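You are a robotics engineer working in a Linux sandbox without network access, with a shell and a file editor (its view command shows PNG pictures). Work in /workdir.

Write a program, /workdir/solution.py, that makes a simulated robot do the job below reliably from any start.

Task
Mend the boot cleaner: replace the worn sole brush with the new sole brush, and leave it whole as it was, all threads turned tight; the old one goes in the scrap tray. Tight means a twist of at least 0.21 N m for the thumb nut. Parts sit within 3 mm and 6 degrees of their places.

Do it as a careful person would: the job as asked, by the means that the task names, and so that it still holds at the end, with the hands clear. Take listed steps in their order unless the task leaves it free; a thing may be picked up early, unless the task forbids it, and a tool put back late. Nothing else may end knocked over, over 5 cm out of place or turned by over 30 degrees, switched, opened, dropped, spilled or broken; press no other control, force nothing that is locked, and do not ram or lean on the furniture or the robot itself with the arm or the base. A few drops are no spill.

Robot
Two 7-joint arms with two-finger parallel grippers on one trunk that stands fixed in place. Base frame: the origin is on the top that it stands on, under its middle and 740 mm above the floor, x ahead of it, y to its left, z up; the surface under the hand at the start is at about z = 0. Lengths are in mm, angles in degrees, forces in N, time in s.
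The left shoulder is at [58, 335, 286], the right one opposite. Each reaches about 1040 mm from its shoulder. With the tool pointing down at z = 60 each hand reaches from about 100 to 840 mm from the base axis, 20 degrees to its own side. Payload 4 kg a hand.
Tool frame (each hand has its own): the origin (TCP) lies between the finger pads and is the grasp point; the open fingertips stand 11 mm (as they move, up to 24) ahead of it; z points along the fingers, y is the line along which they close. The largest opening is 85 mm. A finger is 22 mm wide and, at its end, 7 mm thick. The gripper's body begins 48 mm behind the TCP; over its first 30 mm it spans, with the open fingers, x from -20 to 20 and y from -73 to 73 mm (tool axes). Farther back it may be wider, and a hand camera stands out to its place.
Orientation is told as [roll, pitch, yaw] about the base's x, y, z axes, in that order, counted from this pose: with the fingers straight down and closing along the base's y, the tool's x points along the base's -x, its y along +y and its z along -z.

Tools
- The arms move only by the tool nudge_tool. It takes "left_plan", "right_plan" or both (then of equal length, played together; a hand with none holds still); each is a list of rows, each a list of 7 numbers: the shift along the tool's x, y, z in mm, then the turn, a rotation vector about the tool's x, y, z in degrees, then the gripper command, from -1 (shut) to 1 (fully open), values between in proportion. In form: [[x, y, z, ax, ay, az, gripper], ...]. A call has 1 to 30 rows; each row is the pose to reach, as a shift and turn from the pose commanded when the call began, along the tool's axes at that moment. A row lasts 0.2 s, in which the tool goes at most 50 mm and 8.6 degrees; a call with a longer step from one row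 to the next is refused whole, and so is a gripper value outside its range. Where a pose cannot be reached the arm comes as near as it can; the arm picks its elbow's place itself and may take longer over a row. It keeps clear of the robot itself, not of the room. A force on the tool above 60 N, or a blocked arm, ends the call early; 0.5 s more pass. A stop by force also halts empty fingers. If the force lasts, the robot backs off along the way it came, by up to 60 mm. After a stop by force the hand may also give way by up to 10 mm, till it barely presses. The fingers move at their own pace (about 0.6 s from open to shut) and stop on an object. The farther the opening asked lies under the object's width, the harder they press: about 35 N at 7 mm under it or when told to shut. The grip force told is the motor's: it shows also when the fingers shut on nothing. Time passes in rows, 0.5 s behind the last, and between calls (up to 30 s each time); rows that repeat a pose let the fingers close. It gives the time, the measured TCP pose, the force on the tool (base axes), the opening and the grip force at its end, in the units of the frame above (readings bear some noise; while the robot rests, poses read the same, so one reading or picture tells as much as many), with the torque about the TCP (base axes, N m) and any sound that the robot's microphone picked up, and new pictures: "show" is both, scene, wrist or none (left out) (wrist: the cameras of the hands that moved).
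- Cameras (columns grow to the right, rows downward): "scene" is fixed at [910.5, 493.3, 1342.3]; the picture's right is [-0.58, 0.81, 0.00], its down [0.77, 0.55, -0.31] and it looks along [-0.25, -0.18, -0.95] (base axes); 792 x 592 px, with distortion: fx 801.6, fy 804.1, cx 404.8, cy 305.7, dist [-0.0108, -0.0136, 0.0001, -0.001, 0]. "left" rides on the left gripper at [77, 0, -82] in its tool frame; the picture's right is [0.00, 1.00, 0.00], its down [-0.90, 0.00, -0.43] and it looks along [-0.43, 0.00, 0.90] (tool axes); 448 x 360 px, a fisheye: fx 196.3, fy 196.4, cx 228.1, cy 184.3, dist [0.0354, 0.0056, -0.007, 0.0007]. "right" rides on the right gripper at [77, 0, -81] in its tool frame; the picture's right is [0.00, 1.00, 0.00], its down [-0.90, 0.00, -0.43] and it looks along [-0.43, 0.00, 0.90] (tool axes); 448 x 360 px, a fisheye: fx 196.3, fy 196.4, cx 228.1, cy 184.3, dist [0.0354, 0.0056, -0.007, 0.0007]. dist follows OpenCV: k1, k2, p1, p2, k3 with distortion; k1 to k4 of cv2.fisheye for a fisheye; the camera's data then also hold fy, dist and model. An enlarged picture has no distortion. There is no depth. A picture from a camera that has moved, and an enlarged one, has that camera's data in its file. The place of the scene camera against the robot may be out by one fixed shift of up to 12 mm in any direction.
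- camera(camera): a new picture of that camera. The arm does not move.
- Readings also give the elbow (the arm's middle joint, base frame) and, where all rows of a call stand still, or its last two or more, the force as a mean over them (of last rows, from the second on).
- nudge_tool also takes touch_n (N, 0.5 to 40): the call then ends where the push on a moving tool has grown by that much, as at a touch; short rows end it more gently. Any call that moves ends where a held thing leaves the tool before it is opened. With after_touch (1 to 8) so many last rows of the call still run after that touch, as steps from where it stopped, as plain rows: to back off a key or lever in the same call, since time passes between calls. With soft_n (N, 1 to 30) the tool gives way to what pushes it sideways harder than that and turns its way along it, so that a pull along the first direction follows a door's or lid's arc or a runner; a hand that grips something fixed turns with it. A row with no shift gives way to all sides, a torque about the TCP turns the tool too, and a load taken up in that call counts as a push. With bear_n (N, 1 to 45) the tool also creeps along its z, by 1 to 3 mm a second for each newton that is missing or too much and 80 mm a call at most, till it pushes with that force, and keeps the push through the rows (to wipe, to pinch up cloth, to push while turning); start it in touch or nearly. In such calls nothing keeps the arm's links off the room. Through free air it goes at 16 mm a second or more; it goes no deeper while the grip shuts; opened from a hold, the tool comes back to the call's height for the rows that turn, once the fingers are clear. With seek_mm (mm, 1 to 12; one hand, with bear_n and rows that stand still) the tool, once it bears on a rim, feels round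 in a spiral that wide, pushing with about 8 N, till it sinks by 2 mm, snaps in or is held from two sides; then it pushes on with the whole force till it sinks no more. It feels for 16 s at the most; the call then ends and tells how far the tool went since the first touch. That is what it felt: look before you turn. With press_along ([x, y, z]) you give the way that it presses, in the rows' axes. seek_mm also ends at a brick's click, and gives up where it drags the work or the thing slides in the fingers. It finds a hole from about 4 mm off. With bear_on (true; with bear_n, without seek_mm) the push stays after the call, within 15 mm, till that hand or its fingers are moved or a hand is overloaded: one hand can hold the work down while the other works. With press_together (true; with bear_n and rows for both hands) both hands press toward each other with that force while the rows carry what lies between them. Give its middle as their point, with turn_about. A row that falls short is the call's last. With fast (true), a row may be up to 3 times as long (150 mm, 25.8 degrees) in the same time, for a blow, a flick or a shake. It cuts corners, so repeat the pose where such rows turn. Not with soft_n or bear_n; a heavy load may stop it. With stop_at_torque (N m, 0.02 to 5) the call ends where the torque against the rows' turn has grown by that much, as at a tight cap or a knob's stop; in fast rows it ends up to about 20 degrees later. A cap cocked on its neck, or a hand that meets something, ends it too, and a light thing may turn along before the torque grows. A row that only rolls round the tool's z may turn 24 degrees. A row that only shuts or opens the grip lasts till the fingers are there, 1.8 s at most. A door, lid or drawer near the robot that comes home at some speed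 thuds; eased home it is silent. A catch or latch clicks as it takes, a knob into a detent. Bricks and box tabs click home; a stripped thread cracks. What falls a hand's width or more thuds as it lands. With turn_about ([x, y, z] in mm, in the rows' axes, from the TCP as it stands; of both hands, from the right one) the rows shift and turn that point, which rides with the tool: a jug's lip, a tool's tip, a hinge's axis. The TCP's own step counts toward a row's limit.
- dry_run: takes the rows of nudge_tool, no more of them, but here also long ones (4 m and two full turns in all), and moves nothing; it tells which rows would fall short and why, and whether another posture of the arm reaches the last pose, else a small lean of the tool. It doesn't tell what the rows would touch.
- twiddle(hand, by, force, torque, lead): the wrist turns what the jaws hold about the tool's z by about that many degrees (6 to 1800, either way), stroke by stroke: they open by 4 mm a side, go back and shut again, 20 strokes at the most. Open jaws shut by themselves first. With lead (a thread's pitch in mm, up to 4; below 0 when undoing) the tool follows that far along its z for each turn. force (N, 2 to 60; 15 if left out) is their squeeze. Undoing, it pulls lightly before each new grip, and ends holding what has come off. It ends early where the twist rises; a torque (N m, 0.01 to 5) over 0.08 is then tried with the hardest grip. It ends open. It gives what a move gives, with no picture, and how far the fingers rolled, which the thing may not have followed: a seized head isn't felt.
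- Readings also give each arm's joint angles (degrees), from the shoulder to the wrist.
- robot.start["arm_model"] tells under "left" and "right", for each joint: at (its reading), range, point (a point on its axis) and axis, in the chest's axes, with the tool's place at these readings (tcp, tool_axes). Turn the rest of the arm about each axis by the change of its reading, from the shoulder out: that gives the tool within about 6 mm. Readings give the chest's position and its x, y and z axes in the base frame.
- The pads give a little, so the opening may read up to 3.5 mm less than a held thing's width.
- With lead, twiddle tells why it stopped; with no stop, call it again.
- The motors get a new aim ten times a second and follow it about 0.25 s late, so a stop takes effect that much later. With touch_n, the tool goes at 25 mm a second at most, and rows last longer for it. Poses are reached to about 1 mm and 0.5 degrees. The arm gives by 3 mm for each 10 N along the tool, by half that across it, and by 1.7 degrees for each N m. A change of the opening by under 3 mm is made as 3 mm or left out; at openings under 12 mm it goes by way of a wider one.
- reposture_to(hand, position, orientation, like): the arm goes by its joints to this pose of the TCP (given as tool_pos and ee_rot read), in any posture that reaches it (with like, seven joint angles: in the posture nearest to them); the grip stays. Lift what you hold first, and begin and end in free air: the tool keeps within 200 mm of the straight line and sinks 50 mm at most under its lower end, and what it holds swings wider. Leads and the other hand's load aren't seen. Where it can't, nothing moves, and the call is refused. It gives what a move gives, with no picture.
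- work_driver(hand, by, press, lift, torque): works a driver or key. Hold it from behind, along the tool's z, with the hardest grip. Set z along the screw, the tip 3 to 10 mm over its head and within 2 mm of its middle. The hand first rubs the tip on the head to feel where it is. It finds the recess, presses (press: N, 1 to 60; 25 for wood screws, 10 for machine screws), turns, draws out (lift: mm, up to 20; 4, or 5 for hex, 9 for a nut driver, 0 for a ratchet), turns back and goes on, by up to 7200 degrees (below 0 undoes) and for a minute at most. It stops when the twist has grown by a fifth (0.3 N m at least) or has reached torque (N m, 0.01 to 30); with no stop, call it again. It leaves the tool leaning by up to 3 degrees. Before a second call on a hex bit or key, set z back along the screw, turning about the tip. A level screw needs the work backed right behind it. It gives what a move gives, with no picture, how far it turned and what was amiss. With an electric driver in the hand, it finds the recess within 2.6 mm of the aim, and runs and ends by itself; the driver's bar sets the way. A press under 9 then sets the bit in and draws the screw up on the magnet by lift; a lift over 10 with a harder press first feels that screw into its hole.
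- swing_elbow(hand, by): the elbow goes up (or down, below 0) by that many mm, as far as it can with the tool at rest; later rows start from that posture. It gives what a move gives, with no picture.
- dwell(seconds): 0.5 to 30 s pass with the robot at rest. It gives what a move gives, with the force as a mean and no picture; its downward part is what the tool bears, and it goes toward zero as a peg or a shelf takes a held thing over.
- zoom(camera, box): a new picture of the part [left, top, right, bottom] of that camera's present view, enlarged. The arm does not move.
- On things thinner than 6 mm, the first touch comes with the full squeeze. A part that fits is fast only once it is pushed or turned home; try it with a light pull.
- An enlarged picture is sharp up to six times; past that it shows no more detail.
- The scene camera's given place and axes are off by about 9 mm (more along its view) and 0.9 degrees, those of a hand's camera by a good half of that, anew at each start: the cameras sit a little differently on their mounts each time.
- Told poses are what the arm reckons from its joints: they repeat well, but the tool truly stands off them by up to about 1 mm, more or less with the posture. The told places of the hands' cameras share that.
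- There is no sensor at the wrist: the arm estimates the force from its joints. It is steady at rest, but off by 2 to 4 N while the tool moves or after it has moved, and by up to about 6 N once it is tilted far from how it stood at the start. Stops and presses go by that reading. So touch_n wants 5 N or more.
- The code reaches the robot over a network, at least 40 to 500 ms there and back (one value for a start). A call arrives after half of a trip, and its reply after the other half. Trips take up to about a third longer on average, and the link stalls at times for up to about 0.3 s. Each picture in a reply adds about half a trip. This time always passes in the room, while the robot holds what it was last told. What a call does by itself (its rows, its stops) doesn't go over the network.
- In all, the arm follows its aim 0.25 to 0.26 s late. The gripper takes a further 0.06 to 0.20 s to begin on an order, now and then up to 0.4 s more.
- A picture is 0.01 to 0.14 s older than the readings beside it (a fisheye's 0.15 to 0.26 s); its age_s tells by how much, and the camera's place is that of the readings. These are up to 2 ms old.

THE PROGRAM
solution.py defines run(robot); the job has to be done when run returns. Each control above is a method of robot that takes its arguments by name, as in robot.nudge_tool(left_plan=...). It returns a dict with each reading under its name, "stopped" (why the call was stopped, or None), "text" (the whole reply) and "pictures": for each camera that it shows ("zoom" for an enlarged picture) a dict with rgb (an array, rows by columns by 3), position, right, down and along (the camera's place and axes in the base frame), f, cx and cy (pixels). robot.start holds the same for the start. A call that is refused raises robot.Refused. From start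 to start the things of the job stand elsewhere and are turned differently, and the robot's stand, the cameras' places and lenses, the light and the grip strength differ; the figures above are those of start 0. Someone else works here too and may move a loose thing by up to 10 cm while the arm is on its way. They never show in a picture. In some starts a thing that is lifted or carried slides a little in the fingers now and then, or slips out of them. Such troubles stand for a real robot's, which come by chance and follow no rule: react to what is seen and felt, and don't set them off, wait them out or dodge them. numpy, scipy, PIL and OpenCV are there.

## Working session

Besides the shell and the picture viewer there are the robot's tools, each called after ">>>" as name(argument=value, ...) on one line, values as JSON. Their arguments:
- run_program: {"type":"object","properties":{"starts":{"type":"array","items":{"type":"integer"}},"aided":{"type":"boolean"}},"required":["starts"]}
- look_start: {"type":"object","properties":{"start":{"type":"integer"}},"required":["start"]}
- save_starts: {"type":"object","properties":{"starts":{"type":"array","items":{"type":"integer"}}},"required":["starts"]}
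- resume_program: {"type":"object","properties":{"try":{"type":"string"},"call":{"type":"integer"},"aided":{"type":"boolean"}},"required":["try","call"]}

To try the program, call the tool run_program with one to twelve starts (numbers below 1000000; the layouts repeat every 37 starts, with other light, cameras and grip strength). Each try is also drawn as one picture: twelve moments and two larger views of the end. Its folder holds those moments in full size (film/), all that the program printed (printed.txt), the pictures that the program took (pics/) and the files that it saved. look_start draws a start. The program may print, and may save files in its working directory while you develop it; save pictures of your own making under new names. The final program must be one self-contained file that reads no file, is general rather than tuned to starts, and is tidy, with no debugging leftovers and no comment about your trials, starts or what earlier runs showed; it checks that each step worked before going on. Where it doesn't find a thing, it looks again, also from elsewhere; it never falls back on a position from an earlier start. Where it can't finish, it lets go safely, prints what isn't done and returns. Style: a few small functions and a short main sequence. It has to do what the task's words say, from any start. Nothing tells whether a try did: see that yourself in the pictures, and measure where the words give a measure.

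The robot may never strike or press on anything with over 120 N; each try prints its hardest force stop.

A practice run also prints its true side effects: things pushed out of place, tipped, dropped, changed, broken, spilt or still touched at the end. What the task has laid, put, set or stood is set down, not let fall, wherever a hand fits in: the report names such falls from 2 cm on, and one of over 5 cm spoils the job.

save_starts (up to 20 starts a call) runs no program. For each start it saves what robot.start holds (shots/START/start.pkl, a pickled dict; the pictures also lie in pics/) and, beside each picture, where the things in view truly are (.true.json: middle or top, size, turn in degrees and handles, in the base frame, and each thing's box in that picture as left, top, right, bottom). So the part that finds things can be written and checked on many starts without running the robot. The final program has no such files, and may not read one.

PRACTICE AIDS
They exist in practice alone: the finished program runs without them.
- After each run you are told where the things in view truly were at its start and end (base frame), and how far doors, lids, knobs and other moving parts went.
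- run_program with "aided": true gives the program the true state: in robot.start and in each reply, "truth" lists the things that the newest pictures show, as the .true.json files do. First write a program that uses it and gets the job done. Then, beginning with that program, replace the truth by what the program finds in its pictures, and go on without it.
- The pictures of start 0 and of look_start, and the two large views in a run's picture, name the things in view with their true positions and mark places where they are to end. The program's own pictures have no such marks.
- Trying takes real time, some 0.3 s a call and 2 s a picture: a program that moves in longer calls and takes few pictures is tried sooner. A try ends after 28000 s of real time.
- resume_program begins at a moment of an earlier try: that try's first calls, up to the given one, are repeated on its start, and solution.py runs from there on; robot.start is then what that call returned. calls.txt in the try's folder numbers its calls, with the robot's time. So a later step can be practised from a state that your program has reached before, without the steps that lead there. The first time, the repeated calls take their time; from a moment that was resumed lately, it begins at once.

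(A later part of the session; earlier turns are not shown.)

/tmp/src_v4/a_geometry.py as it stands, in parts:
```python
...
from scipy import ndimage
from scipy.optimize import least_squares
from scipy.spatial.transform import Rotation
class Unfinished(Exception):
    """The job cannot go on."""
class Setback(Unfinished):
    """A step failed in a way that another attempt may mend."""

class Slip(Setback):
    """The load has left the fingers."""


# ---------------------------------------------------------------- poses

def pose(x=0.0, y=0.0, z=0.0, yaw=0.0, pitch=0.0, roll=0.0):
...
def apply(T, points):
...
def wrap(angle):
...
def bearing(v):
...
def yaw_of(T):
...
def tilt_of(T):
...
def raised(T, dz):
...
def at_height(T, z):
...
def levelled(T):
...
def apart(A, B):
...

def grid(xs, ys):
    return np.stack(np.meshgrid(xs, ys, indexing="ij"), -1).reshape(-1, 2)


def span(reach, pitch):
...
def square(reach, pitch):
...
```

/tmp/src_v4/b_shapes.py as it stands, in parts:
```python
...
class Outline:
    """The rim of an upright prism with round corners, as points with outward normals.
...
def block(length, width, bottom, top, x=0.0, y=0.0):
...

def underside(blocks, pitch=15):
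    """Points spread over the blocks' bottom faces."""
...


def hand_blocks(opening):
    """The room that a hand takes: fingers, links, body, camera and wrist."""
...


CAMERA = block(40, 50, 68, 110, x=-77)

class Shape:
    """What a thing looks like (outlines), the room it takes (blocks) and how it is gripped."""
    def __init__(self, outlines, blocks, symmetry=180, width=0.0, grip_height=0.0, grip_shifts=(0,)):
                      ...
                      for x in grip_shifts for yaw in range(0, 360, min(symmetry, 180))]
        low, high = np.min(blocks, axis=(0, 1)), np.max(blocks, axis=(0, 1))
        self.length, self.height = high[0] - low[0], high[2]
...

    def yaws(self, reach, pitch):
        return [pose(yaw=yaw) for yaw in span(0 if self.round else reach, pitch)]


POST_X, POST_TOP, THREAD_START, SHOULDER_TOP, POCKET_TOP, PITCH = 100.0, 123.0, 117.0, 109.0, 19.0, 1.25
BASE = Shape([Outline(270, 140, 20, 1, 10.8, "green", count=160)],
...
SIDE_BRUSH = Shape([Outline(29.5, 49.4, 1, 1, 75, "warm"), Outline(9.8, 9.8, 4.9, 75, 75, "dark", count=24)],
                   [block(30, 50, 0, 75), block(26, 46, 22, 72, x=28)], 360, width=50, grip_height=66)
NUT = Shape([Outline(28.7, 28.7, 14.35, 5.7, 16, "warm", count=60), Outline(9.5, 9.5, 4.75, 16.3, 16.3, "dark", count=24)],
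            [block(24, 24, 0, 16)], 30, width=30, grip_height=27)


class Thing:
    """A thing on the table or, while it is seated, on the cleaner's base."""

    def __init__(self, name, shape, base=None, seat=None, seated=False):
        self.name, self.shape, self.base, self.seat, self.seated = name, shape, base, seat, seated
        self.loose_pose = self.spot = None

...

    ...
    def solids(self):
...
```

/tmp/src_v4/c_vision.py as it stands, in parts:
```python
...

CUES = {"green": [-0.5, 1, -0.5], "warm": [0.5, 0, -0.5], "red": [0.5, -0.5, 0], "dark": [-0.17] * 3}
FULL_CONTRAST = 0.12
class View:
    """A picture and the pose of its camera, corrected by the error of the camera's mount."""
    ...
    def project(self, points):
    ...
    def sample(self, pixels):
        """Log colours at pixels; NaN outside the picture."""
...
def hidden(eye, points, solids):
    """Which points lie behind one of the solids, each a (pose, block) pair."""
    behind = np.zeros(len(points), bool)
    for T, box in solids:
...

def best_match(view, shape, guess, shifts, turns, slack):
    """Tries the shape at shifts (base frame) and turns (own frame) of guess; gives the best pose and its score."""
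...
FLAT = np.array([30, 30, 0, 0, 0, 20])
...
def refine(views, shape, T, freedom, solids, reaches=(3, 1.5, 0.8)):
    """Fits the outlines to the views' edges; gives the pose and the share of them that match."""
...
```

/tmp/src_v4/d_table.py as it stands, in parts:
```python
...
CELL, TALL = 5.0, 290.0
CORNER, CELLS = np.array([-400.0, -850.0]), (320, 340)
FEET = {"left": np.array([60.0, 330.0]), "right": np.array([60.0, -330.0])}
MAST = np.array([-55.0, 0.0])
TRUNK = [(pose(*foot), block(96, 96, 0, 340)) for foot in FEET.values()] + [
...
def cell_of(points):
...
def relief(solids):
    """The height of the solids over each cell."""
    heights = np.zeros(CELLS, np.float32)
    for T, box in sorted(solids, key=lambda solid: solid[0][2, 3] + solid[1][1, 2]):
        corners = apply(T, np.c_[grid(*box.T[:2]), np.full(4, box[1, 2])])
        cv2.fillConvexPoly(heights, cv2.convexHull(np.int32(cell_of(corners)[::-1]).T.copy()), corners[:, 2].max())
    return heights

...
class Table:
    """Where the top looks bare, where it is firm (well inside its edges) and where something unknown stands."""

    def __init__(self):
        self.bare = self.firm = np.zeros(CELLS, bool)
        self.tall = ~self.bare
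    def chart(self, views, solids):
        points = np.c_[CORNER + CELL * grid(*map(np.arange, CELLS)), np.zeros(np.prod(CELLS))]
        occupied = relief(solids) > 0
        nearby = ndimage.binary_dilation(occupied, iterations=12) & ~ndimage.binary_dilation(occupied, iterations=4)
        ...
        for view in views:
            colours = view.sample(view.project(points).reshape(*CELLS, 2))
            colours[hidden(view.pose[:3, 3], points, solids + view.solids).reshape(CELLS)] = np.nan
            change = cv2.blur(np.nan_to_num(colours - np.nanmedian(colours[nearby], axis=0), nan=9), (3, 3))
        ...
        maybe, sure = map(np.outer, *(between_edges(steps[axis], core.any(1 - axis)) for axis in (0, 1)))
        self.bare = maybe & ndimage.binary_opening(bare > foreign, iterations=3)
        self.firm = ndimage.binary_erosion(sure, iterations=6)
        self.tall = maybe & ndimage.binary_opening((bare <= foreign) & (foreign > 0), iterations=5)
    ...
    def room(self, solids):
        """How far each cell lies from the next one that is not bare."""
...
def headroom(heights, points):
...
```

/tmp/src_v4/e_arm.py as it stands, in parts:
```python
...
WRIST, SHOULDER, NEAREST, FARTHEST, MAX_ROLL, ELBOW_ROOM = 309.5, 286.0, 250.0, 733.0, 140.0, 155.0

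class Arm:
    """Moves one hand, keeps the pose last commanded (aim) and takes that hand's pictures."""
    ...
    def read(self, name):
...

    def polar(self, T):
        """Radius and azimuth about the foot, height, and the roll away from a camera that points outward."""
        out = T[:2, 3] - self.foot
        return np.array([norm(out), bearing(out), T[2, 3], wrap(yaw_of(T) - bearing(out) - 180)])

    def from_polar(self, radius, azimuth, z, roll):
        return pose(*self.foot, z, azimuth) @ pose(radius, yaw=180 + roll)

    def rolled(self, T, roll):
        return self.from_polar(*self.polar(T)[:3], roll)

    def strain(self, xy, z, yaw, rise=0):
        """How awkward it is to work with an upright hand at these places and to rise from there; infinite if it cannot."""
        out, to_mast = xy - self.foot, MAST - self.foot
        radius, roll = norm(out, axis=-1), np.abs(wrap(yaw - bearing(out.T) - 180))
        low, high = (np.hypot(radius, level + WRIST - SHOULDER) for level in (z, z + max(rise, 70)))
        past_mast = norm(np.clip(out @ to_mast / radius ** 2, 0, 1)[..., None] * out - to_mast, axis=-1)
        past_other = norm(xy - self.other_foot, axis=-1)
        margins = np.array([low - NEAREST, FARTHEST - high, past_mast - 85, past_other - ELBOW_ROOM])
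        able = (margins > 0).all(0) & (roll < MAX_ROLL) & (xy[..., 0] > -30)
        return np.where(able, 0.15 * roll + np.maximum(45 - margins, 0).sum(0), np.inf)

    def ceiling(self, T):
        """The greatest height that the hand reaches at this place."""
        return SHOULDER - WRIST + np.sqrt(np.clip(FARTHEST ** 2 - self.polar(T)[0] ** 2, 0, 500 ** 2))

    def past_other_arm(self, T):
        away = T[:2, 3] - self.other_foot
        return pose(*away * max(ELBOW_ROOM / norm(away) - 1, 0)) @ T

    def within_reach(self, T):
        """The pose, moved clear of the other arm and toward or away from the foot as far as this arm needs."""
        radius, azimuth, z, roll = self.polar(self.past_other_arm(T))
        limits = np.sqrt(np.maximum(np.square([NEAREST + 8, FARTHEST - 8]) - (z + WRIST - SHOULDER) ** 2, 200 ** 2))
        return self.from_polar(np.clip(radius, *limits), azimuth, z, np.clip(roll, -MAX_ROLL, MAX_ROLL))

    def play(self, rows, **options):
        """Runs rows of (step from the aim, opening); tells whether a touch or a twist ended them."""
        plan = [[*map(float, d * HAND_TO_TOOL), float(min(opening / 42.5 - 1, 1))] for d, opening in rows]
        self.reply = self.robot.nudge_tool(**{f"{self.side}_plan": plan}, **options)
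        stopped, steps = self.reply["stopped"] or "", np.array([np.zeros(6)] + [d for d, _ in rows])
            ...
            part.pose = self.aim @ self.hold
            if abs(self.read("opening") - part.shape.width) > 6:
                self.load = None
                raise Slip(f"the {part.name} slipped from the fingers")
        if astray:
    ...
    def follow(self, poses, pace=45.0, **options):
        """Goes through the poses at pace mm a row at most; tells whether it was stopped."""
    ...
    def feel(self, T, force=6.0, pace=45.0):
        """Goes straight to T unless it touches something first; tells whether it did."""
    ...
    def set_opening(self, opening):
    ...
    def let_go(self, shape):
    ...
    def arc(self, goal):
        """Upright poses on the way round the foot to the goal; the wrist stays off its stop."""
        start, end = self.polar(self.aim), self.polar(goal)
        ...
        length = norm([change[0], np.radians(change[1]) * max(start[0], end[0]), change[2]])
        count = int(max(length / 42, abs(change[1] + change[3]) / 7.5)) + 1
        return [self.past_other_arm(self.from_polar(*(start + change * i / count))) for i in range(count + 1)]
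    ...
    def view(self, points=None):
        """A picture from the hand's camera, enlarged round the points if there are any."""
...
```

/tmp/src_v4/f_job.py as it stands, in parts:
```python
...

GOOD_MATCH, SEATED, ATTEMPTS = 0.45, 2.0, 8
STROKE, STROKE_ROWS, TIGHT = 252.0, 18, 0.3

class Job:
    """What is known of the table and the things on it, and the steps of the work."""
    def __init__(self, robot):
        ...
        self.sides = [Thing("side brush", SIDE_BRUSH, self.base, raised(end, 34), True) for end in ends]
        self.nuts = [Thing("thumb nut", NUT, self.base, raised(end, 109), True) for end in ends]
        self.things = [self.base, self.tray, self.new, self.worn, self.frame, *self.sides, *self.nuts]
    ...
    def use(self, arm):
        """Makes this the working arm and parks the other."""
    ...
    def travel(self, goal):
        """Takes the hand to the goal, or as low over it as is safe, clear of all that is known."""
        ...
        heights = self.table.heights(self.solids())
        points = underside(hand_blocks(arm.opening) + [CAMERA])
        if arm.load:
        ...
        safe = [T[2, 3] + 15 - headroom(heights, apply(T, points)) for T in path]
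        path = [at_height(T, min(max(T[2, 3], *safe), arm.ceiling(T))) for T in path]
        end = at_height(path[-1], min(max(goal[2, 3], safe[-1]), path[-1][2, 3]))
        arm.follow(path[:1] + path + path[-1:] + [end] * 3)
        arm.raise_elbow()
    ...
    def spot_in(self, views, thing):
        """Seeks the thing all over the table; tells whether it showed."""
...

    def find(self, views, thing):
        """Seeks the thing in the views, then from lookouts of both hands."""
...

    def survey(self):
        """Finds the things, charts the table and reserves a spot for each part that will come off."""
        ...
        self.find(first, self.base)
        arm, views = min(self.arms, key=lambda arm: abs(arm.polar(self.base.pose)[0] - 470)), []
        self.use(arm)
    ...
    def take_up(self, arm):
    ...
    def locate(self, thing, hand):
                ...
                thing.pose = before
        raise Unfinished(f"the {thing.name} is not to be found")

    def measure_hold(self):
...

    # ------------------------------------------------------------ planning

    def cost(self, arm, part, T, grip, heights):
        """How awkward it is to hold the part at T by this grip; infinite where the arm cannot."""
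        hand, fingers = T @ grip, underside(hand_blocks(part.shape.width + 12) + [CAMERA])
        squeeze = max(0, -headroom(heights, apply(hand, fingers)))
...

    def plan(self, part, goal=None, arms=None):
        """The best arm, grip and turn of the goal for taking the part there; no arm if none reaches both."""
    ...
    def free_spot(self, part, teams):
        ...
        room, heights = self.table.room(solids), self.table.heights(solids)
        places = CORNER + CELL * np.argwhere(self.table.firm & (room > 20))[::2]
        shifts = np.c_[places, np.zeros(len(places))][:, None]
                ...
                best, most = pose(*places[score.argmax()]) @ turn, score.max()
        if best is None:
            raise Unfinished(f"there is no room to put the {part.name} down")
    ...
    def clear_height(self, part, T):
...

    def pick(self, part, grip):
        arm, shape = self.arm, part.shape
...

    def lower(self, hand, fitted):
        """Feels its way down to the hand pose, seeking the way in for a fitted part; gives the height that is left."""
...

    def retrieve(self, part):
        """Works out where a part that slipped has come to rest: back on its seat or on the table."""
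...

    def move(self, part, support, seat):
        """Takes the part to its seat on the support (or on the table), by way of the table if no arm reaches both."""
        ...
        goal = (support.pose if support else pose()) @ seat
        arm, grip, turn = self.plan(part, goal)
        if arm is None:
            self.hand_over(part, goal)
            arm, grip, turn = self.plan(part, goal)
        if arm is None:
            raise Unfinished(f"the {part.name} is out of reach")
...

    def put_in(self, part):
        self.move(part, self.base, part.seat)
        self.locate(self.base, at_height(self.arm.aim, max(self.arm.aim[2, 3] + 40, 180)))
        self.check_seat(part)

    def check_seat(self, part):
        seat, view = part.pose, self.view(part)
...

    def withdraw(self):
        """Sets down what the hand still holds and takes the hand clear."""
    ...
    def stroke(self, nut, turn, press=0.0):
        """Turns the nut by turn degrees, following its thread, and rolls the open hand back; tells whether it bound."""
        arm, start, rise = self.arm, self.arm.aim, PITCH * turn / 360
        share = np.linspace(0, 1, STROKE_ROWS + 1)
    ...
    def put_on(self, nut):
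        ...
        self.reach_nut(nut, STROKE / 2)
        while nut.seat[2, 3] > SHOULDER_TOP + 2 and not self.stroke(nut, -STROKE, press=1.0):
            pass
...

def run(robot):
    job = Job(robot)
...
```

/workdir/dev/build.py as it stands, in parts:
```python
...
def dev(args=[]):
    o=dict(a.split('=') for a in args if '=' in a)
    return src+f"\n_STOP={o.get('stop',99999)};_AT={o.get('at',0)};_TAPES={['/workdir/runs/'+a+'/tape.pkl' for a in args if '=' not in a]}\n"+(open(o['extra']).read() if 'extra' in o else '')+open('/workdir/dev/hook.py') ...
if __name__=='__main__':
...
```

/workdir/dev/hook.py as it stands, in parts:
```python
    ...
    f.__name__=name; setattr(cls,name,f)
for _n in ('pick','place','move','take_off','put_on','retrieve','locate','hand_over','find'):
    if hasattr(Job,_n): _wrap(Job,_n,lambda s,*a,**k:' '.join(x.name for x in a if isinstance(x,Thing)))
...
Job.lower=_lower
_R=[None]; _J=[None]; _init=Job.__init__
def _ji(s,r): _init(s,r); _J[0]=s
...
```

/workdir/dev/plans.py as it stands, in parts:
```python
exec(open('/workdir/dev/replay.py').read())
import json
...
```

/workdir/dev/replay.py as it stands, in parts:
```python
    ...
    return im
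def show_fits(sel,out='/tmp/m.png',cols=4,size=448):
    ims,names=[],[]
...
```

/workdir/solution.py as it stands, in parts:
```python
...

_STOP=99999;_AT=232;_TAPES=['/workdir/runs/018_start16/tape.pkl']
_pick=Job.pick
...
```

```bash
cd /workdir; python3 - <<'E'
import re
def sub(f,a,b,n=1):
    s=open('src/'+f).read(); assert s.count(a)>=1,(f,a); 
    if n==1: assert s.count(a)==1,(f,a,s.count(a))
    open('src/'+f,'w').write(s.replace(a,b))
def swap(f,start,end,new):
    s=open('src/'+f).read(); i=s.index(start); j=s.index(end,i) if end else len(s)
    open('src/'+f,'w').write(s[:i]+new+s[j:])

sub('a_geometry.py','from scipy.optimize import least_squares','from scipy.optimize import least_squares, minimize')
swap('a_geometry.py','class Slip(Setback)','# ------','')
sub('a_geometry.py','''def grid(xs, ys):
    return np.stack(np.meshgrid(xs, ys, indexing="ij"), -1).reshape(-1, 2)''','''def grid(*axes):
    return np.stack(np.meshgrid(*axes, indexing="ij"), -1).reshape(-1, len(axes))''')

swap('b_shapes.py','def underside','def hand_blocks','''def underside(blocks, T, pitch=15):
    """Points spread over the faces that look down when the blocks stand at T."""
    points = []
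    for box in blocks:
        lattice = grid(*(np.linspace(a, b, 2 + int((b - a) / pitch)) for a, b in box.T))
        below = lattice - T[2, :3]
        points.append(lattice[((below < box[0] - 0.2) | (below > box[1] + 0.2)).any(1)])
    return apply(T, np.concatenate(points))


def lowest(blocks, T):
    return min(apply(T, grid(*box.T))[:, 2].min() for box in blocks)


''')
sub('b_shapes.py','CAMERA = block(40, 50, 68, 110, x=-77)','CAMERA, PAD = block(40, 50, 68, 110, x=-77), 14.0')
swap('b_shapes.py','        low, high = np.min(blocks','    def yaws','''        bounds = np.array([np.min(blocks, axis=(0, 1)), np.max(blocks, axis=(0, 1))])
        self.length, self.corners = np.ptp(bounds[:, 0]), grid(*bounds.T)
        self.core = np.array([bounds[:, 0].mean(), 0, grip_height - PAD])

''')
sub('b_shapes.py','''POST_X, POST_TOP, THREAD_START, SHOULDER_TOP, POCKET_TOP, PITCH = 100.0, 123.0, 117.0, 109.0, 19.0, 1.25''','''POST_X, POST_TOP, THREAD_START, THREAD_END, LEAD = 100.0, 123.0, 117.0, 109.0, 1.25''')
sub('b_shapes.py','block(26, 46, 22, 72, x=28)','block(25, 46, 32, 72, x=27.5)')
swap('b_shapes.py','NUT = Shape','class Thing','''NUT = Shape([Outline(28.7, 28.7, 14.35, 5.7, 16, "warm", count=60),
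             Outline(9.5, 9.5, 4.75, 16.3, 16.3, "dark", count=24)],
            [block(26, 26, 5.7, 16), block(14, 14, 0, 5.7)], 30, width=30, grip_height=27)

# The ways in which the small parts may come to rest: the tilt of their axis and the turn about it.
RESTS = {NUT: [(0, 0), (90, 0), (179, 0)],
         SIDE_BRUSH: [(0, 0), (56, 0), (90, 0), (90, 90), (90, 180), (90, 270), (179, 180)]}


''')
sub('b_shapes.py','self.loose_pose = self.spot = None','self.loose_pose, self.spot, self.astray = None, None, False')
s=open('src/b_shapes.py').read()
s+='''

def leaning(part, middle, toward, lean):
    """A hand with its pads round the level pose middle, leaning toward a bearing, its tips above the part's foot."""
    hand = pose(*middle[:3, 3], toward, lean) @ pose(z=PAD, yaw=yaw_of(middle) - toward)
    tips = lowest(hand_blocks(part.shape.width) + hand_blocks(part.shape.width + 24), hand)
    return raised(hand, max(0, lowest(part.shape.blocks, part.pose) + 2 - tips))
'''
open('src/b_shapes.py','w').write(s)

swap('c_vision.py','    behind = np.zeros(len(points), bool)','def best_match','''    behind = np.zeros(points.shape[:-1], bool)
    for T, box in solids:
        start, ray = apply(inv(T), eye), (points - eye) @ T[:3, :3]
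        cuts = [(corner - start) / np.where(np.abs(ray) < 1e-9, 1e-9, ray) for corner in box]
        enter, leave = np.minimum(*cuts).max(-1), np.maximum(*cuts).min(-1)
        behind |= (enter < leave) & (leave > 0) & ((1 - enter) * norm(ray, axis=-1) > 3)
    return behind


''')
sub('c_vision.py','''"dark": [-0.17] * 3}''','''"dark": [-0.17] * 3,
        "yellow": [0, 0.5, -0.5]}''')
s=open('src/c_vision.py').read()
s+='''

def stain(view, points, solids):
    """Which of a raster of points are in sight, and which of these show the yellow of wood or brass."""
    yellow = view.sample(view.project(points)) @ CUES["yellow"]
    seen = np.isfinite(yellow) & ~hidden(view.pose[:3, 3], points, solids + view.solids)
    return seen, seen & (yellow > np.percentile(np.r_[yellow[seen], 0], 25) + 0.09)


def resting_pose(views, shape, place, solids):
    """The way of resting near the place whose silhouette best covers the yellow in the views, and its overlap."""
    side = span(2.2 * shape.length, shape.length / 18)
    points = (grid(side, side, [-4]) + place).reshape(len(side), -1, 3)
    seen, yellow = map(np.array, zip(*(stain(view, points, solids) for view in views)))

    def lay(x, tilt, spin):
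        T = pose(*place[:2] + x[:2], 0, 5 * x[2], tilt) @ pose(yaw=spin) @ pose(*-shape.corners.mean(0))
        return raised(T, place[2] - lowest(shape.blocks, T))

    def mismatch(x, *rest):
        body = list(product([lay(x, *rest)], shape.blocks))
        cover = seen & [hidden(view.pose[:3, 3], points, body) for view in views]
        return 1 - (cover & yellow).sum() / max((cover | yellow).sum(), 1)
    fits = []
    for rest in RESTS[shape]:
        for start in sorted(grid([0], [0], np.arange(0, 72, 6)), key=lambda x: mismatch(x, *rest))[:3]:
            options = {"initial_simplex": start + 5 * np.eye(4, 3), "xatol": 0.3, "fatol": 0.003}
            fit = minimize(mismatch, start, rest, "Nelder-Mead", options=options)
            fits.append((lay(fit.x, *rest), 1 - fit.fun))
    return max(fits, key=lambda fit: fit[1])
'''
open('src/c_vision.py','w').write(s)

sub('d_table.py','''CORNER, CELLS = np.array([-400.0, -850.0]), (320, 340)
''','''CORNER, CELLS = np.array([-400.0, -850.0]), (320, 340)
RASTER = (CELL * grid(*map(np.arange, CELLS), [0]) + [*CORNER, 0]).reshape(*CELLS, 3)
''')
swap('d_table.py','    for T, box in sorted(solids','    return heights','''    for corners in sorted((apply(T, grid(*box.T)) for T, box in solids), key=lambda corners: corners[:, 2].max()):
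        cv2.fillConvexPoly(heights, cv2.convexHull(np.int32(cell_of(corners)[::-1]).T.copy()), corners[:, 2].max())
''')
sub('d_table.py','''        points = np.c_[CORNER + CELL * grid(*map(np.arange, CELLS)), np.zeros(np.prod(CELLS))]
''','')
sub('d_table.py','''view.sample(view.project(points).reshape(*CELLS, 2))
            colours[hidden(view.pose[:3, 3], points, solids + view.solids).reshape(CELLS)] = np.nan''','''view.sample(view.project(RASTER))
            colours[hidden(view.pose[:3, 3], RASTER, solids + view.solids)] = np.nan''')
sub('d_table.py','''    """Where the top looks bare, where it is firm (well inside its edges) and where something unknown stands."""''','''    """Where the top is bare of unknown things, where one stands (tall), where it is surely there (firm),
    and how far each cell lies from its edges (inland)."""''')
sub('d_table.py','self.bare = self.firm = np.zeros(CELLS, bool)','self.bare = self.firm = self.inland = np.zeros(CELLS, bool)')
sub('d_table.py','''ndimage.binary_opening(bare > foreign, iterations=3)
''','''ndimage.binary_opening((bare > foreign) | occupied, iterations=3)
        self.inland = CELL * ndimage.distance_transform_edt(np.pad(maybe, 1))[1:-1, 1:-1]
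''')

sub('e_arm.py','''class Arm:''','''def wrist_of(T):
    return apply(T, [0, 0, WRIST])


class Arm:''')
swap('e_arm.py','    def polar','    def play','''    def polar(self, T):
        """The wrist's radius and azimuth about the foot, the height of an upright hand under it,
        the roll away from a camera that points outward, and the two angles of the hand's lean."""
        out, (bank, pitch, yaw) = wrist_of(T)[:2] - self.foot, Rotation.from_matrix(T[:3, :3]).as_euler("xyz", True)
        return np.array([norm(out), bearing(out), wrist_of(T)[2] - WRIST, wrap(yaw - bearing(out) - 180), pitch, bank])

    def from_polar(self, radius, azimuth, z, roll, *lean):
        return pose(*self.foot, z + WRIST, azimuth) @ pose(radius, 0, 0, 180 + roll, *lean) @ pose(z=-WRIST)

    def rolled(self, T, roll):
        return self.from_polar(*self.polar(levelled(T))[:3], roll)

    def strain(self, T, shifts=0, rise=0):
        """How awkward it is to work at this pose, or at shifts of it, and to rise from there; infinite if it cannot."""
        xy, z = wrist_of(T)[:2] + shifts, wrist_of(T)[2]
        out, to_mast = xy - self.foot, MAST - self.foot
        radius, twist = norm(out, axis=-1), np.abs(wrap(yaw_of(T) - bearing(out.T) - 180)) + tilt_of(T)
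        low, high = (np.hypot(radius, level - SHOULDER) for level in (z, z + max(rise, 70)))
        past_mast = norm(np.clip(out @ to_mast / radius ** 2, 0, 1)[..., None] * out - to_mast, axis=-1)
        past_other = norm(xy - self.other_foot, axis=-1)
        margins = np.array([low - NEAREST, FARTHEST - high, past_mast - 85, past_other - ELBOW_ROOM])
        able = (margins > 0).all(0) & (twist < MAX_ROLL) & (xy[..., 0] > -30)
        return np.where(able, 0.15 * twist + np.maximum(45 - margins, 0).sum(0), np.inf)

    def ceiling(self, T):
        """The greatest height that the hand reaches at this place."""
        return SHOULDER - WRIST * T[2, 2] + np.sqrt(np.clip(FARTHEST ** 2 - self.polar(T)[0] ** 2, 0, 500 ** 2))

    def past_other_arm(self, T):
        away = wrist_of(T)[:2] - self.other_foot
        return pose(*away * max(ELBOW_ROOM / norm(away) - 1, 0)) @ T

    def within_reach(self, T):
        """An upright pose, moved clear of the other arm and toward or away from the foot as far as need be."""
        radius, azimuth, z, roll = self.polar(self.past_other_arm(levelled(T)))[:4]
        limits = np.square([NEAREST + 8, FARTHEST - 8]) - (z + WRIST - SHOULDER) ** 2
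        radius = np.clip(radius, *np.sqrt(np.maximum(limits, 200 ** 2)))
        return self.from_polar(radius, azimuth, z, np.clip(roll, -MAX_ROLL, MAX_ROLL))

''')
sub('e_arm.py','''            if abs(self.read("opening") - part.shape.width) > 6:
                self.load = None
                raise Slip(f"the {part.name} slipped from the fingers")''','''            if self.read("opening") < part.shape.width - 8:
                self.load, part.astray = None, True
                raise Setback(f"the {part.name} slipped from the fingers")''')
sub('e_arm.py','''"""Upright poses on the way''','''"""Poses on the way''')
sub('e_arm.py','abs(change[1] + change[3]) / 7.5)) + 1','norm([change[1] + change[3], *change[4:]]) / 7.5)) + 1')

f='f_job.py'
sub(f,'GOOD_MATCH, SEATED, ATTEMPTS = 0.45, 2.0, 8\nSTROKE, STROKE_ROWS, TIGHT = 252.0, 18, 0.3','GOOD_MATCH, SEATED, ATTEMPTS = 0.45, 2.0, 10\nSTROKE, STROKE_ROWS, TIGHT = 252.0, 18, 0.4')
sub(f,'raised(end, 109)','raised(end, THREAD_END)')
swap(f,'''        points = underside(hand_blocks(arm.opening) + [CAMERA])''','''        path = [at_height''','''        bodies = [(hand_blocks(arm.opening) + [CAMERA], pose())]
        bodies += [(arm.load.shape.blocks, arm.hold)] if arm.load else []
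        path = arm.arc(goal)
        safe = [T[2, 3] + 15 - min(headroom(heights, underside(blocks, T @ at)) for blocks, at in bodies) for T in path]
''')
sub(f,'arm.follow(path[:1] + path + path[-1:] + [end] * 3)','arm.follow(path[:1] + path + path[-1:] + [end] * 3, pace=30 if arm.load else 45)')
sub(f,'''        raise Unfinished(f"the {thing.name} is not to be found")
''','''        thing.astray = True
        raise Setback(f"the {thing.name} is not where it was")
''')
sub(f,'''    # ------------------------------------------------------------ planning
''','''    def sits(self, part):
        """Tells whether the part shows in its seat, looking from a second side if need be."""
        arm = self.arm
        for roll in arm.polar(arm.aim)[3] * np.array([1, 0]) + [0, -60 * np.sign(arm.polar(arm.aim)[3])]:
            over = self.base.pose @ part.seat
            self.locate(self.base, arm.rolled(at_height(over, max(over[2, 3] + 130, 180)), roll))
            seat = self.base.pose @ part.seat
            T, share = refine([arm.view(apply(seat, part.shape.corners))], part.shape, seat, FLAT, self.solids(part))
            if share > GOOD_MATCH - 0.1 and apart(T, seat) < 4:
                return True
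        return False

    def track_down(self, part):
        """Seeks a small part that has fallen, by its colour, and works out how it lies."""
        known = self.solids(part, self.base, self.frame)
        floor = np.minimum(relief(self.base.solids + self.frame.solids), self.frame.seat[2, 3] + 4)
        unsearched = self.table.bare.copy()
        lookouts = [(self.arm, self.arm.rolled(at_height(part.pose, 340), roll)) for roll in (0, 110, -110)]
        for arm, lookout in lookouts + self.lookouts():
            self.use(arm)
            self.travel(arm.within_reach(lookout))
            yellow = stain(arm.view(), RASTER, known)[1] & unsearched
            yellow = ndimage.gaussian_filter(np.float32(yellow), part.shape.length / 3 / CELL)
            if yellow.max() < 0.35:
                continue
            cell = np.unravel_index(yellow.argmax(), CELLS)
            place, views = RASTER[cell] + [0, 0, floor[cell]], []
            self.take_up(self.nearest_arm(pose(*place)))
            for roll in (-110, 0, 110):
                self.travel(self.arm.within_reach(self.arm.rolled(raised(pose(*place), 140), roll) @ pose(-40)))
                views.append(self.arm.view(place + 1.3 * part.shape.length * grid([-1, 1], [-1, 1], [0, 1])))
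            T, overlap = resting_pose(views, part.shape, place, known)
            if overlap > 0.6:
                part.pose = T
                return
            unsearched &= norm(RASTER - place, axis=2) > 50
        raise Unfinished(f"the {part.name} is not to be found")

    # ------------------------------------------------------------ planning

    def nearest_arm(self, T):
        return min(self.arms, key=lambda arm: abs(arm.polar(T)[0] - 470) + 100 * (arm is not self.arm))
''')
swap(f,'    def find(self','    def survey','''    def lookouts(self):
        """Arms and hand poses from which the whole table shows."""
        return [(arm, arm.from_polar(480, np.sign(arm.foot[1]) * min(azimuth, 10), 420, -2 * azimuth))
                for arm in self.arms for azimuth in (-40, 0, 40)]

    def find(self, views, thing):
        """Seeks the thing in the views, then from the lookouts."""
        lookouts = self.lookouts()
        while not self.spot_in(views, thing):
            if not lookouts:
                raise Unfinished(f"the {thing.name} is not to be seen")
            arm, lookout = lookouts.pop(0)
            self.use(arm)
            self.travel(lookout)
            views = [arm.view(), View(self.robot.camera(camera="scene")["pictures"]["scene"])]

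''')
sub(f,'arm, views = min(self.arms, key=lambda arm: abs(arm.polar(self.base.pose)[0] - 470)), []','arm, views = self.nearest_arm(self.base.pose), []')
swap(f,'        hand, fingers = T @ grip','    def plan','''        squeeze = max(0, -headroom(heights, underside(hand_blocks(part.shape.width + 12) + [CAMERA], T @ grip)))
        return 10 * squeeze + arm.strain(T @ grip, rise=self.clear_height(part, T))

''')
swap(f,'        places = CORNER + CELL * np.argwhere','        if best is None','''        places = RASTER[self.table.firm & (room > 20)][::2]
        merit = 0.25 * np.minimum(self.table.inland[cell_of(places)], 150)
        merit -= 0.06 * norm(places - self.base.pose[:3, 3], axis=1)
        hand, best, most = hand_blocks(part.shape.width + 24) + [CAMERA], None, -np.inf
        for turn, team in product([pose(yaw=yaw) for yaw in range(0, 360, 15)], teams):
            if any(arm is None for arm, _ in team):
                continue
            margin = room[cell_of(places[:, None] + underside(part.shape.blocks, turn))].min(1)
            score = merit + np.where(margin > 8, np.minimum(margin, 45), -np.inf)
            for arm, grip in team:
                score -= 0.2 * arm.strain(turn @ grip, places[:, :2]) + 15 * (arm is not self.arm)
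                good = np.flatnonzero(score > most)
                score[good[headroom(heights, places[good, None] + underside(hand, turn @ grip, 25)) < -1]] = -np.inf
            if score.max(initial=most) > most:
                best, most = pose(*places[score.argmax()]) @ turn, score.max()
''')
swap(f,'    def pick(self','    def lower','''    def grasp(self, part, hand):
        """Feels its way down to the hand pose and shuts the fingers on the part."""
        arm, width = self.arm, part.shape.width
        arm.opening = min(width + 24, 85)
        self.travel(raised(hand, 10))
        if arm.feel(hand):
            raise Setback(f"the fingers met something on their way to the {part.name}")
        arm.set_opening(width - 12)
        if not -5 < arm.read("opening") - width < (12 if part.astray or tilt_of(hand) > 5 else 4):
            raise Setback(f"the fingers missed the {part.name}")
        arm.load, arm.hold = part, inv(hand) @ part.pose

    def pick(self, part, grip):
        """Measures the part, grips it and lifts it clear."""
        arm, seated = self.arm, part.seated
        arm.opening = min(part.shape.width + 24, 85)
        self.locate(self.base if seated else part, raised(part.pose @ grip, 130 if part.shape.length > 100 else 70))
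        hand, rise = levelled(part.pose) @ grip, self.clear_height(part, part.pose)
        self.grasp(part, hand)
        if not seated and not self.measure_hold():
            arm.load = None
            raise Setback(f"the {part.name} is not held as planned")
        if arm.feel(raised(hand, 8), 7, pace=2) or arm.feel(raised(hand, rise), 12):
            arm.feel(hand, 12)
            arm.load, part.pose, part.seated = None, hand @ inv(grip), seated
            raise Setback(f"the {part.name} does not come free")

''')
swap(f,'    def retrieve(self','    def move','''    def shift(self, part, start, end):
        """Grips the part with the hand at start and lowers it from over end till it touches the table."""
        self.grasp(part, start)
        self.travel(end)
        self.arm.feel(at_height(self.arm.aim, 0), pace=1.5)
        self.arm.let_go(part.shape)

    def fetch(self, part, heading, leans=()):
        """Brings a part to a roomy spot, with a leaning hand if it lies far off, and gives the grips
        there that lean by the given angles along the part's heading."""
        arm, middle = self.arm, pose(*apply(part.pose, part.shape.core), heading)
        radius, azimuth = arm.polar(middle)[:2]
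        stretch = np.degrees(np.arcsin(np.clip((radius - FARTHEST + 30) / WRIST, 0, 0.7)))
        middle = min((middle @ pose(yaw=yaw) for yaw in (0, 180)), key=lambda T: abs(arm.polar(T)[3]))
        hands = [leaning(part, middle, azimuth, -stretch)] + [leaning(part, middle, heading, lean) for lean in leans]
        if np.isinf(arm.strain(hands[0])):
            raise Unfinished(f"the {part.name} is out of reach")
        foot = at_height(middle, lowest(part.shape.blocks, part.pose))
        grips = [inv(foot) @ hand for hand in hands]
        spot = self.free_spot(part, [[(arm, grip) for grip in grips]])
        self.shift(part, hands[0], spot @ grips[0])
        return [spot @ grip for grip in grips[1:]]

    def recover(self, part):
        """Finds a part that has gone astray; if it has toppled, turns it toward upright by up to a quarter turn."""
        fall, seat = levelled(part.pose), self.base.pose @ part.seat
        if part.shape not in RESTS:
            part.pose = at_height(fall, seat[2, 3] if apart(fall, seat) < 40 else 0)
        elif apart(fall, seat) < 10 and self.sits(part):
            part.seated = True
        else:
            self.track_down(part)
        part.astray = tilt_of(part.pose) > 20
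        if part.astray:
            lean = min(tilt_of(part.pose), 90) / 2
            self.shift(part, *self.fetch(part, bearing(part.pose[:2, 2]), (lean, -lean)))

    def persist(self, work, part):
        """Does a piece of work on the part, again after each setback."""
        for _ in range(ATTEMPTS):
            try:
                if not part.astray:
                    return work(part)
                self.recover(part)
            except Setback as setback:
                print(f"{setback}; trying again")
                if not self.arm.load:
                    self.arm.let_go(part.shape)
        raise Unfinished(f"the {part.name} could not be brought to its place")

''')
sub(f,'''        arm, grip, turn = self.plan(part, goal)
        if arm is None:
            self.hand_over(part, goal)
            arm, grip, turn = self.plan(part, goal)
''','''        if self.plan(part)[0] is None and not part.seated:
            self.take_up(self.nearest_arm(part.pose))
            self.locate(part, self.arm.rolled(raised(part.pose, 100), 0))
            self.fetch(part, yaw_of(part.pose))
            part.pose = at_height(levelled(part.pose), 0)
        if self.plan(part, goal)[0] is None:
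            self.hand_over(part, goal)
        arm, grip, turn = self.plan(part, goal)
''')
swap(f,'    def put_in(self','    def withdraw','''    def put_in(self, part):
        self.move(part, self.base, part.seat)
        if not self.sits(part):
            raise Setback(f"the {part.name} does not show in its seat")

''')
sub(f,'PITCH * turn / 360','LEAD * turn / 360')
swap(f,'        while nut.seat[2, 3] > SHOULDER_TOP','def run(robot)','''        while nut.seat[2, 3] > THREAD_END + 2 and not self.stroke(nut, -STROKE, press=1.0):
            pass
        arm, stops = self.arm, 0
        for _ in range(8):
            arm.reply = self.robot.twiddle(hand=arm.side, by=540, torque=TIGHT, lead=LEAD)
            arm.aim, why = arm.pose, arm.reply["stopped"] or ""
            stops = stops + 1 if "rose to the torque" in why or "too hard" in why else 0
            if stops >= 2 and arm.aim[2, 3] < THREAD_END + NUT.grips[0][2, 3] + 3:
                return arm.let_go(NUT)
        raise Setback("the thumb nut did not come tight")


''')
E
sed -i "s/'retrieve','locate'/'recover','track_down','fetch','shift','sits','locate'/" dev/hook.py
cat >> /tmp/hookadd.py <<'E'
E
python3 - <<'E'
s=open('/workdir/dev/hook.py').read()
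s=s.replace("_R=[None]; _J","""_rp=resting_pose
def resting_pose(views,shape,place,solids):
    T,o=_rp(views,shape,place,solids); _STRAYS.append((views,shape,place,solids,T,o))
    _log('    rest',apply(T,shape.corners.mean(0)),'tilt',round(tilt_of(T)),'yaw',round(yaw_of(T)),'xz',T[2,0].round(1),f'overlap {o:.2f}','| true',[(x['centre'],x.get('tilt'),x['yaw']) for x in _R[0].truth if x['name']==('thumb nut' if shape is NUT else 'side brush') and norm(np.array(x['centre'][:2])-place[:2])<70],show=True); return T,o
_STRAYS=[]
_R=[None]; _J""",1)
open('/workdir/dev/hook.py','w').write(s)
E
grep -n "Slip\|PITCH\|SHOULDER_TOP\|\.height\b" src/*.py; cat > /tmp/t1.py <<'E'
exec(open('/workdir/dev/replay.py').read())
ims=[];names=[]
for d in ['018_start4','018_start7','018_start8','018_start9','018_start13','018_start16','015_start0','015_start2']:
    j=replay(d,40); im=chart(j); im[(j.table.bare&~j.table.firm)[::-1,::-1]&(im[...,0]==150)]=(90,90,90); ims.append(im); names.append(d); _print(_LOG[-2][:80],_LOG[-1])
mont(ims,'/tmp/m.png',4,300,names)
E
python3 /tmp/t1.py 2>&1 | tail -12 | cut -c1-200
```

```text
  #39 r 19  t126.8 p[259.8  90.9 141.4] r[ 0.2  0.1 10.7] F[-3.4  2.5  0.9] Tz-0 calls 39 time 126.8 cpu 13
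  #39 l 19  t121.2 p[585.8  86.  141.1] r[ 0.1 -0.2 29. ] F[ 1.5 -0.7  1. ] Tz0. calls 39 time 121.2 cpu 15
  #39 l 19  t136.9 p[ 236.1 -331.2  141.9] r[ -0.1  -0.1 -21.2] F[ 0.7 -0.1 -0.4 calls 39 time 136.9 cpu 13
  #39 r 19  t132.0 p[302.7  77.4 141.3] r[ 0.  -0.2  5.8] F[ 1.5 -1.7  0.3] Tz-0 calls 39 time 132.0 cpu 14
  #39 l 19  t120.2 p[218.4  67.7 142.1] r[   0.     0.  -112.7] F[0.  0.2 0.3] T calls 39 time 120.2 cpu 13
  #39 l 19  t136.5 p[640.  100.5 139.1] r[-0.1  0.  32.5] F[-0.6  1.8 -0.8] Tz-0 calls 39 time 136.5 cpu 15
  #39 l 19  t132.2 p[574.5 252.4 142. ] r[  0.3   0.  -62.8] F[3.1 3.6 0.4] Tz0. calls 39 time 132.2 cpu 14
>> The hand may not be clear: the left arm did not get where it was sent. calls 5 time 19.5 cpu 3
```

View /tmp/m.png

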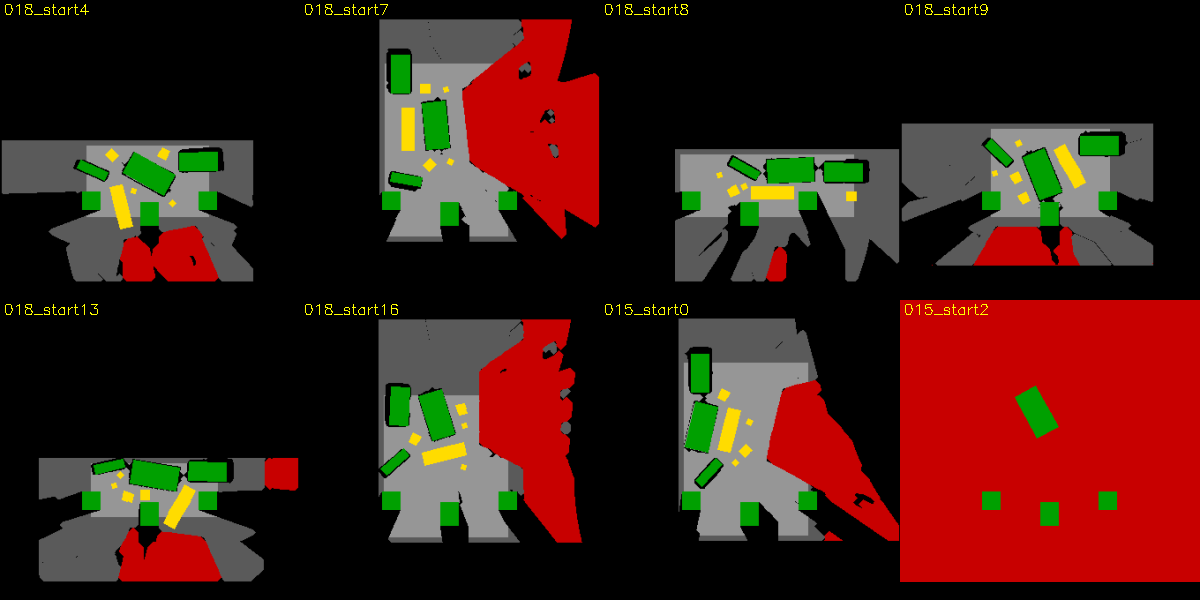

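```bash
cd /workdir; python3 - <<'E'
def sub(f,a,b):
    s=open('src/'+f).read(); assert s.count(a)==1,(f,a,s.count(a)); open('src/'+f,'w').write(s.replace(a,b))
f='f_job.py'
sub(f,'''        arm = self.arm
        for roll in arm.polar(arm.aim)[3] * np.array([1, 0]) + [0, -60 * np.sign(arm.polar(arm.aim)[3])]:
            over = self.base.pose @ part.seat
            self.locate(self.base, arm.rolled(at_height(over, max(over[2, 3] + 130, 180)), roll))
''','''        arm, first = self.arm, self.arm.polar(self.arm.aim)[3]
        over = at_height(self.base.pose @ part.seat, max(part.seat[2, 3] + 110, 180))
        for roll in (first, first - np.copysign(70, first)):
            self.locate(self.base, arm.rolled(over, roll))
''')
sub(f,'merit = 0.25 * np.minimum','merit = (0.4 if part.shape in RESTS else 0.1) * np.minimum')
E
cat > dev/x_drop.py <<'E'
_rng=np.random.default_rng(_STOP); _left={NUT:3,SIDE_BRUSH:4}; _place=Job.place; ATTEMPTS=30
def _drop(s,part,support,seat):
    arm=s.arm
    if _left.get(part.shape) and not support and s.new.pose[0,3]<850:
        _left[part.shape]-=1
        s.travel(raised(levelled(seat@inv(arm.hold)),70 if part.shape is NUT else 45))
        arm.follow([arm.aim@pose(pitch=_rng.uniform(-25,60 if part.shape is NUT else 35),roll=_rng.uniform(-25,25))])
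        print('DROP',part.name); arm.set_opening(85); arm.load=None; part.astray=True
        raise Setback('test drop')
    _place(s,part,support,seat)
Job.place=_drop
_run0=run
def run(robot):
    if [x for x in robot.start['truth'] if x['name']=='new sole brush' and x['centre'][0]>850]: return _run0(robot)
    job=Job(robot); job.survey()
    for w,p in ((job.take_off,job.nuts[0]),(job.lay_down,job.sides[0])):
        try: job.persist(w,p)
        except (Unfinished,robot.Refused) as e: print('FAILED',e); p.pose=pose(-300,-800)
    job.withdraw()
E
python3 dev/build.py extra=dev/x_drop.py
```

```text
(no output)
```

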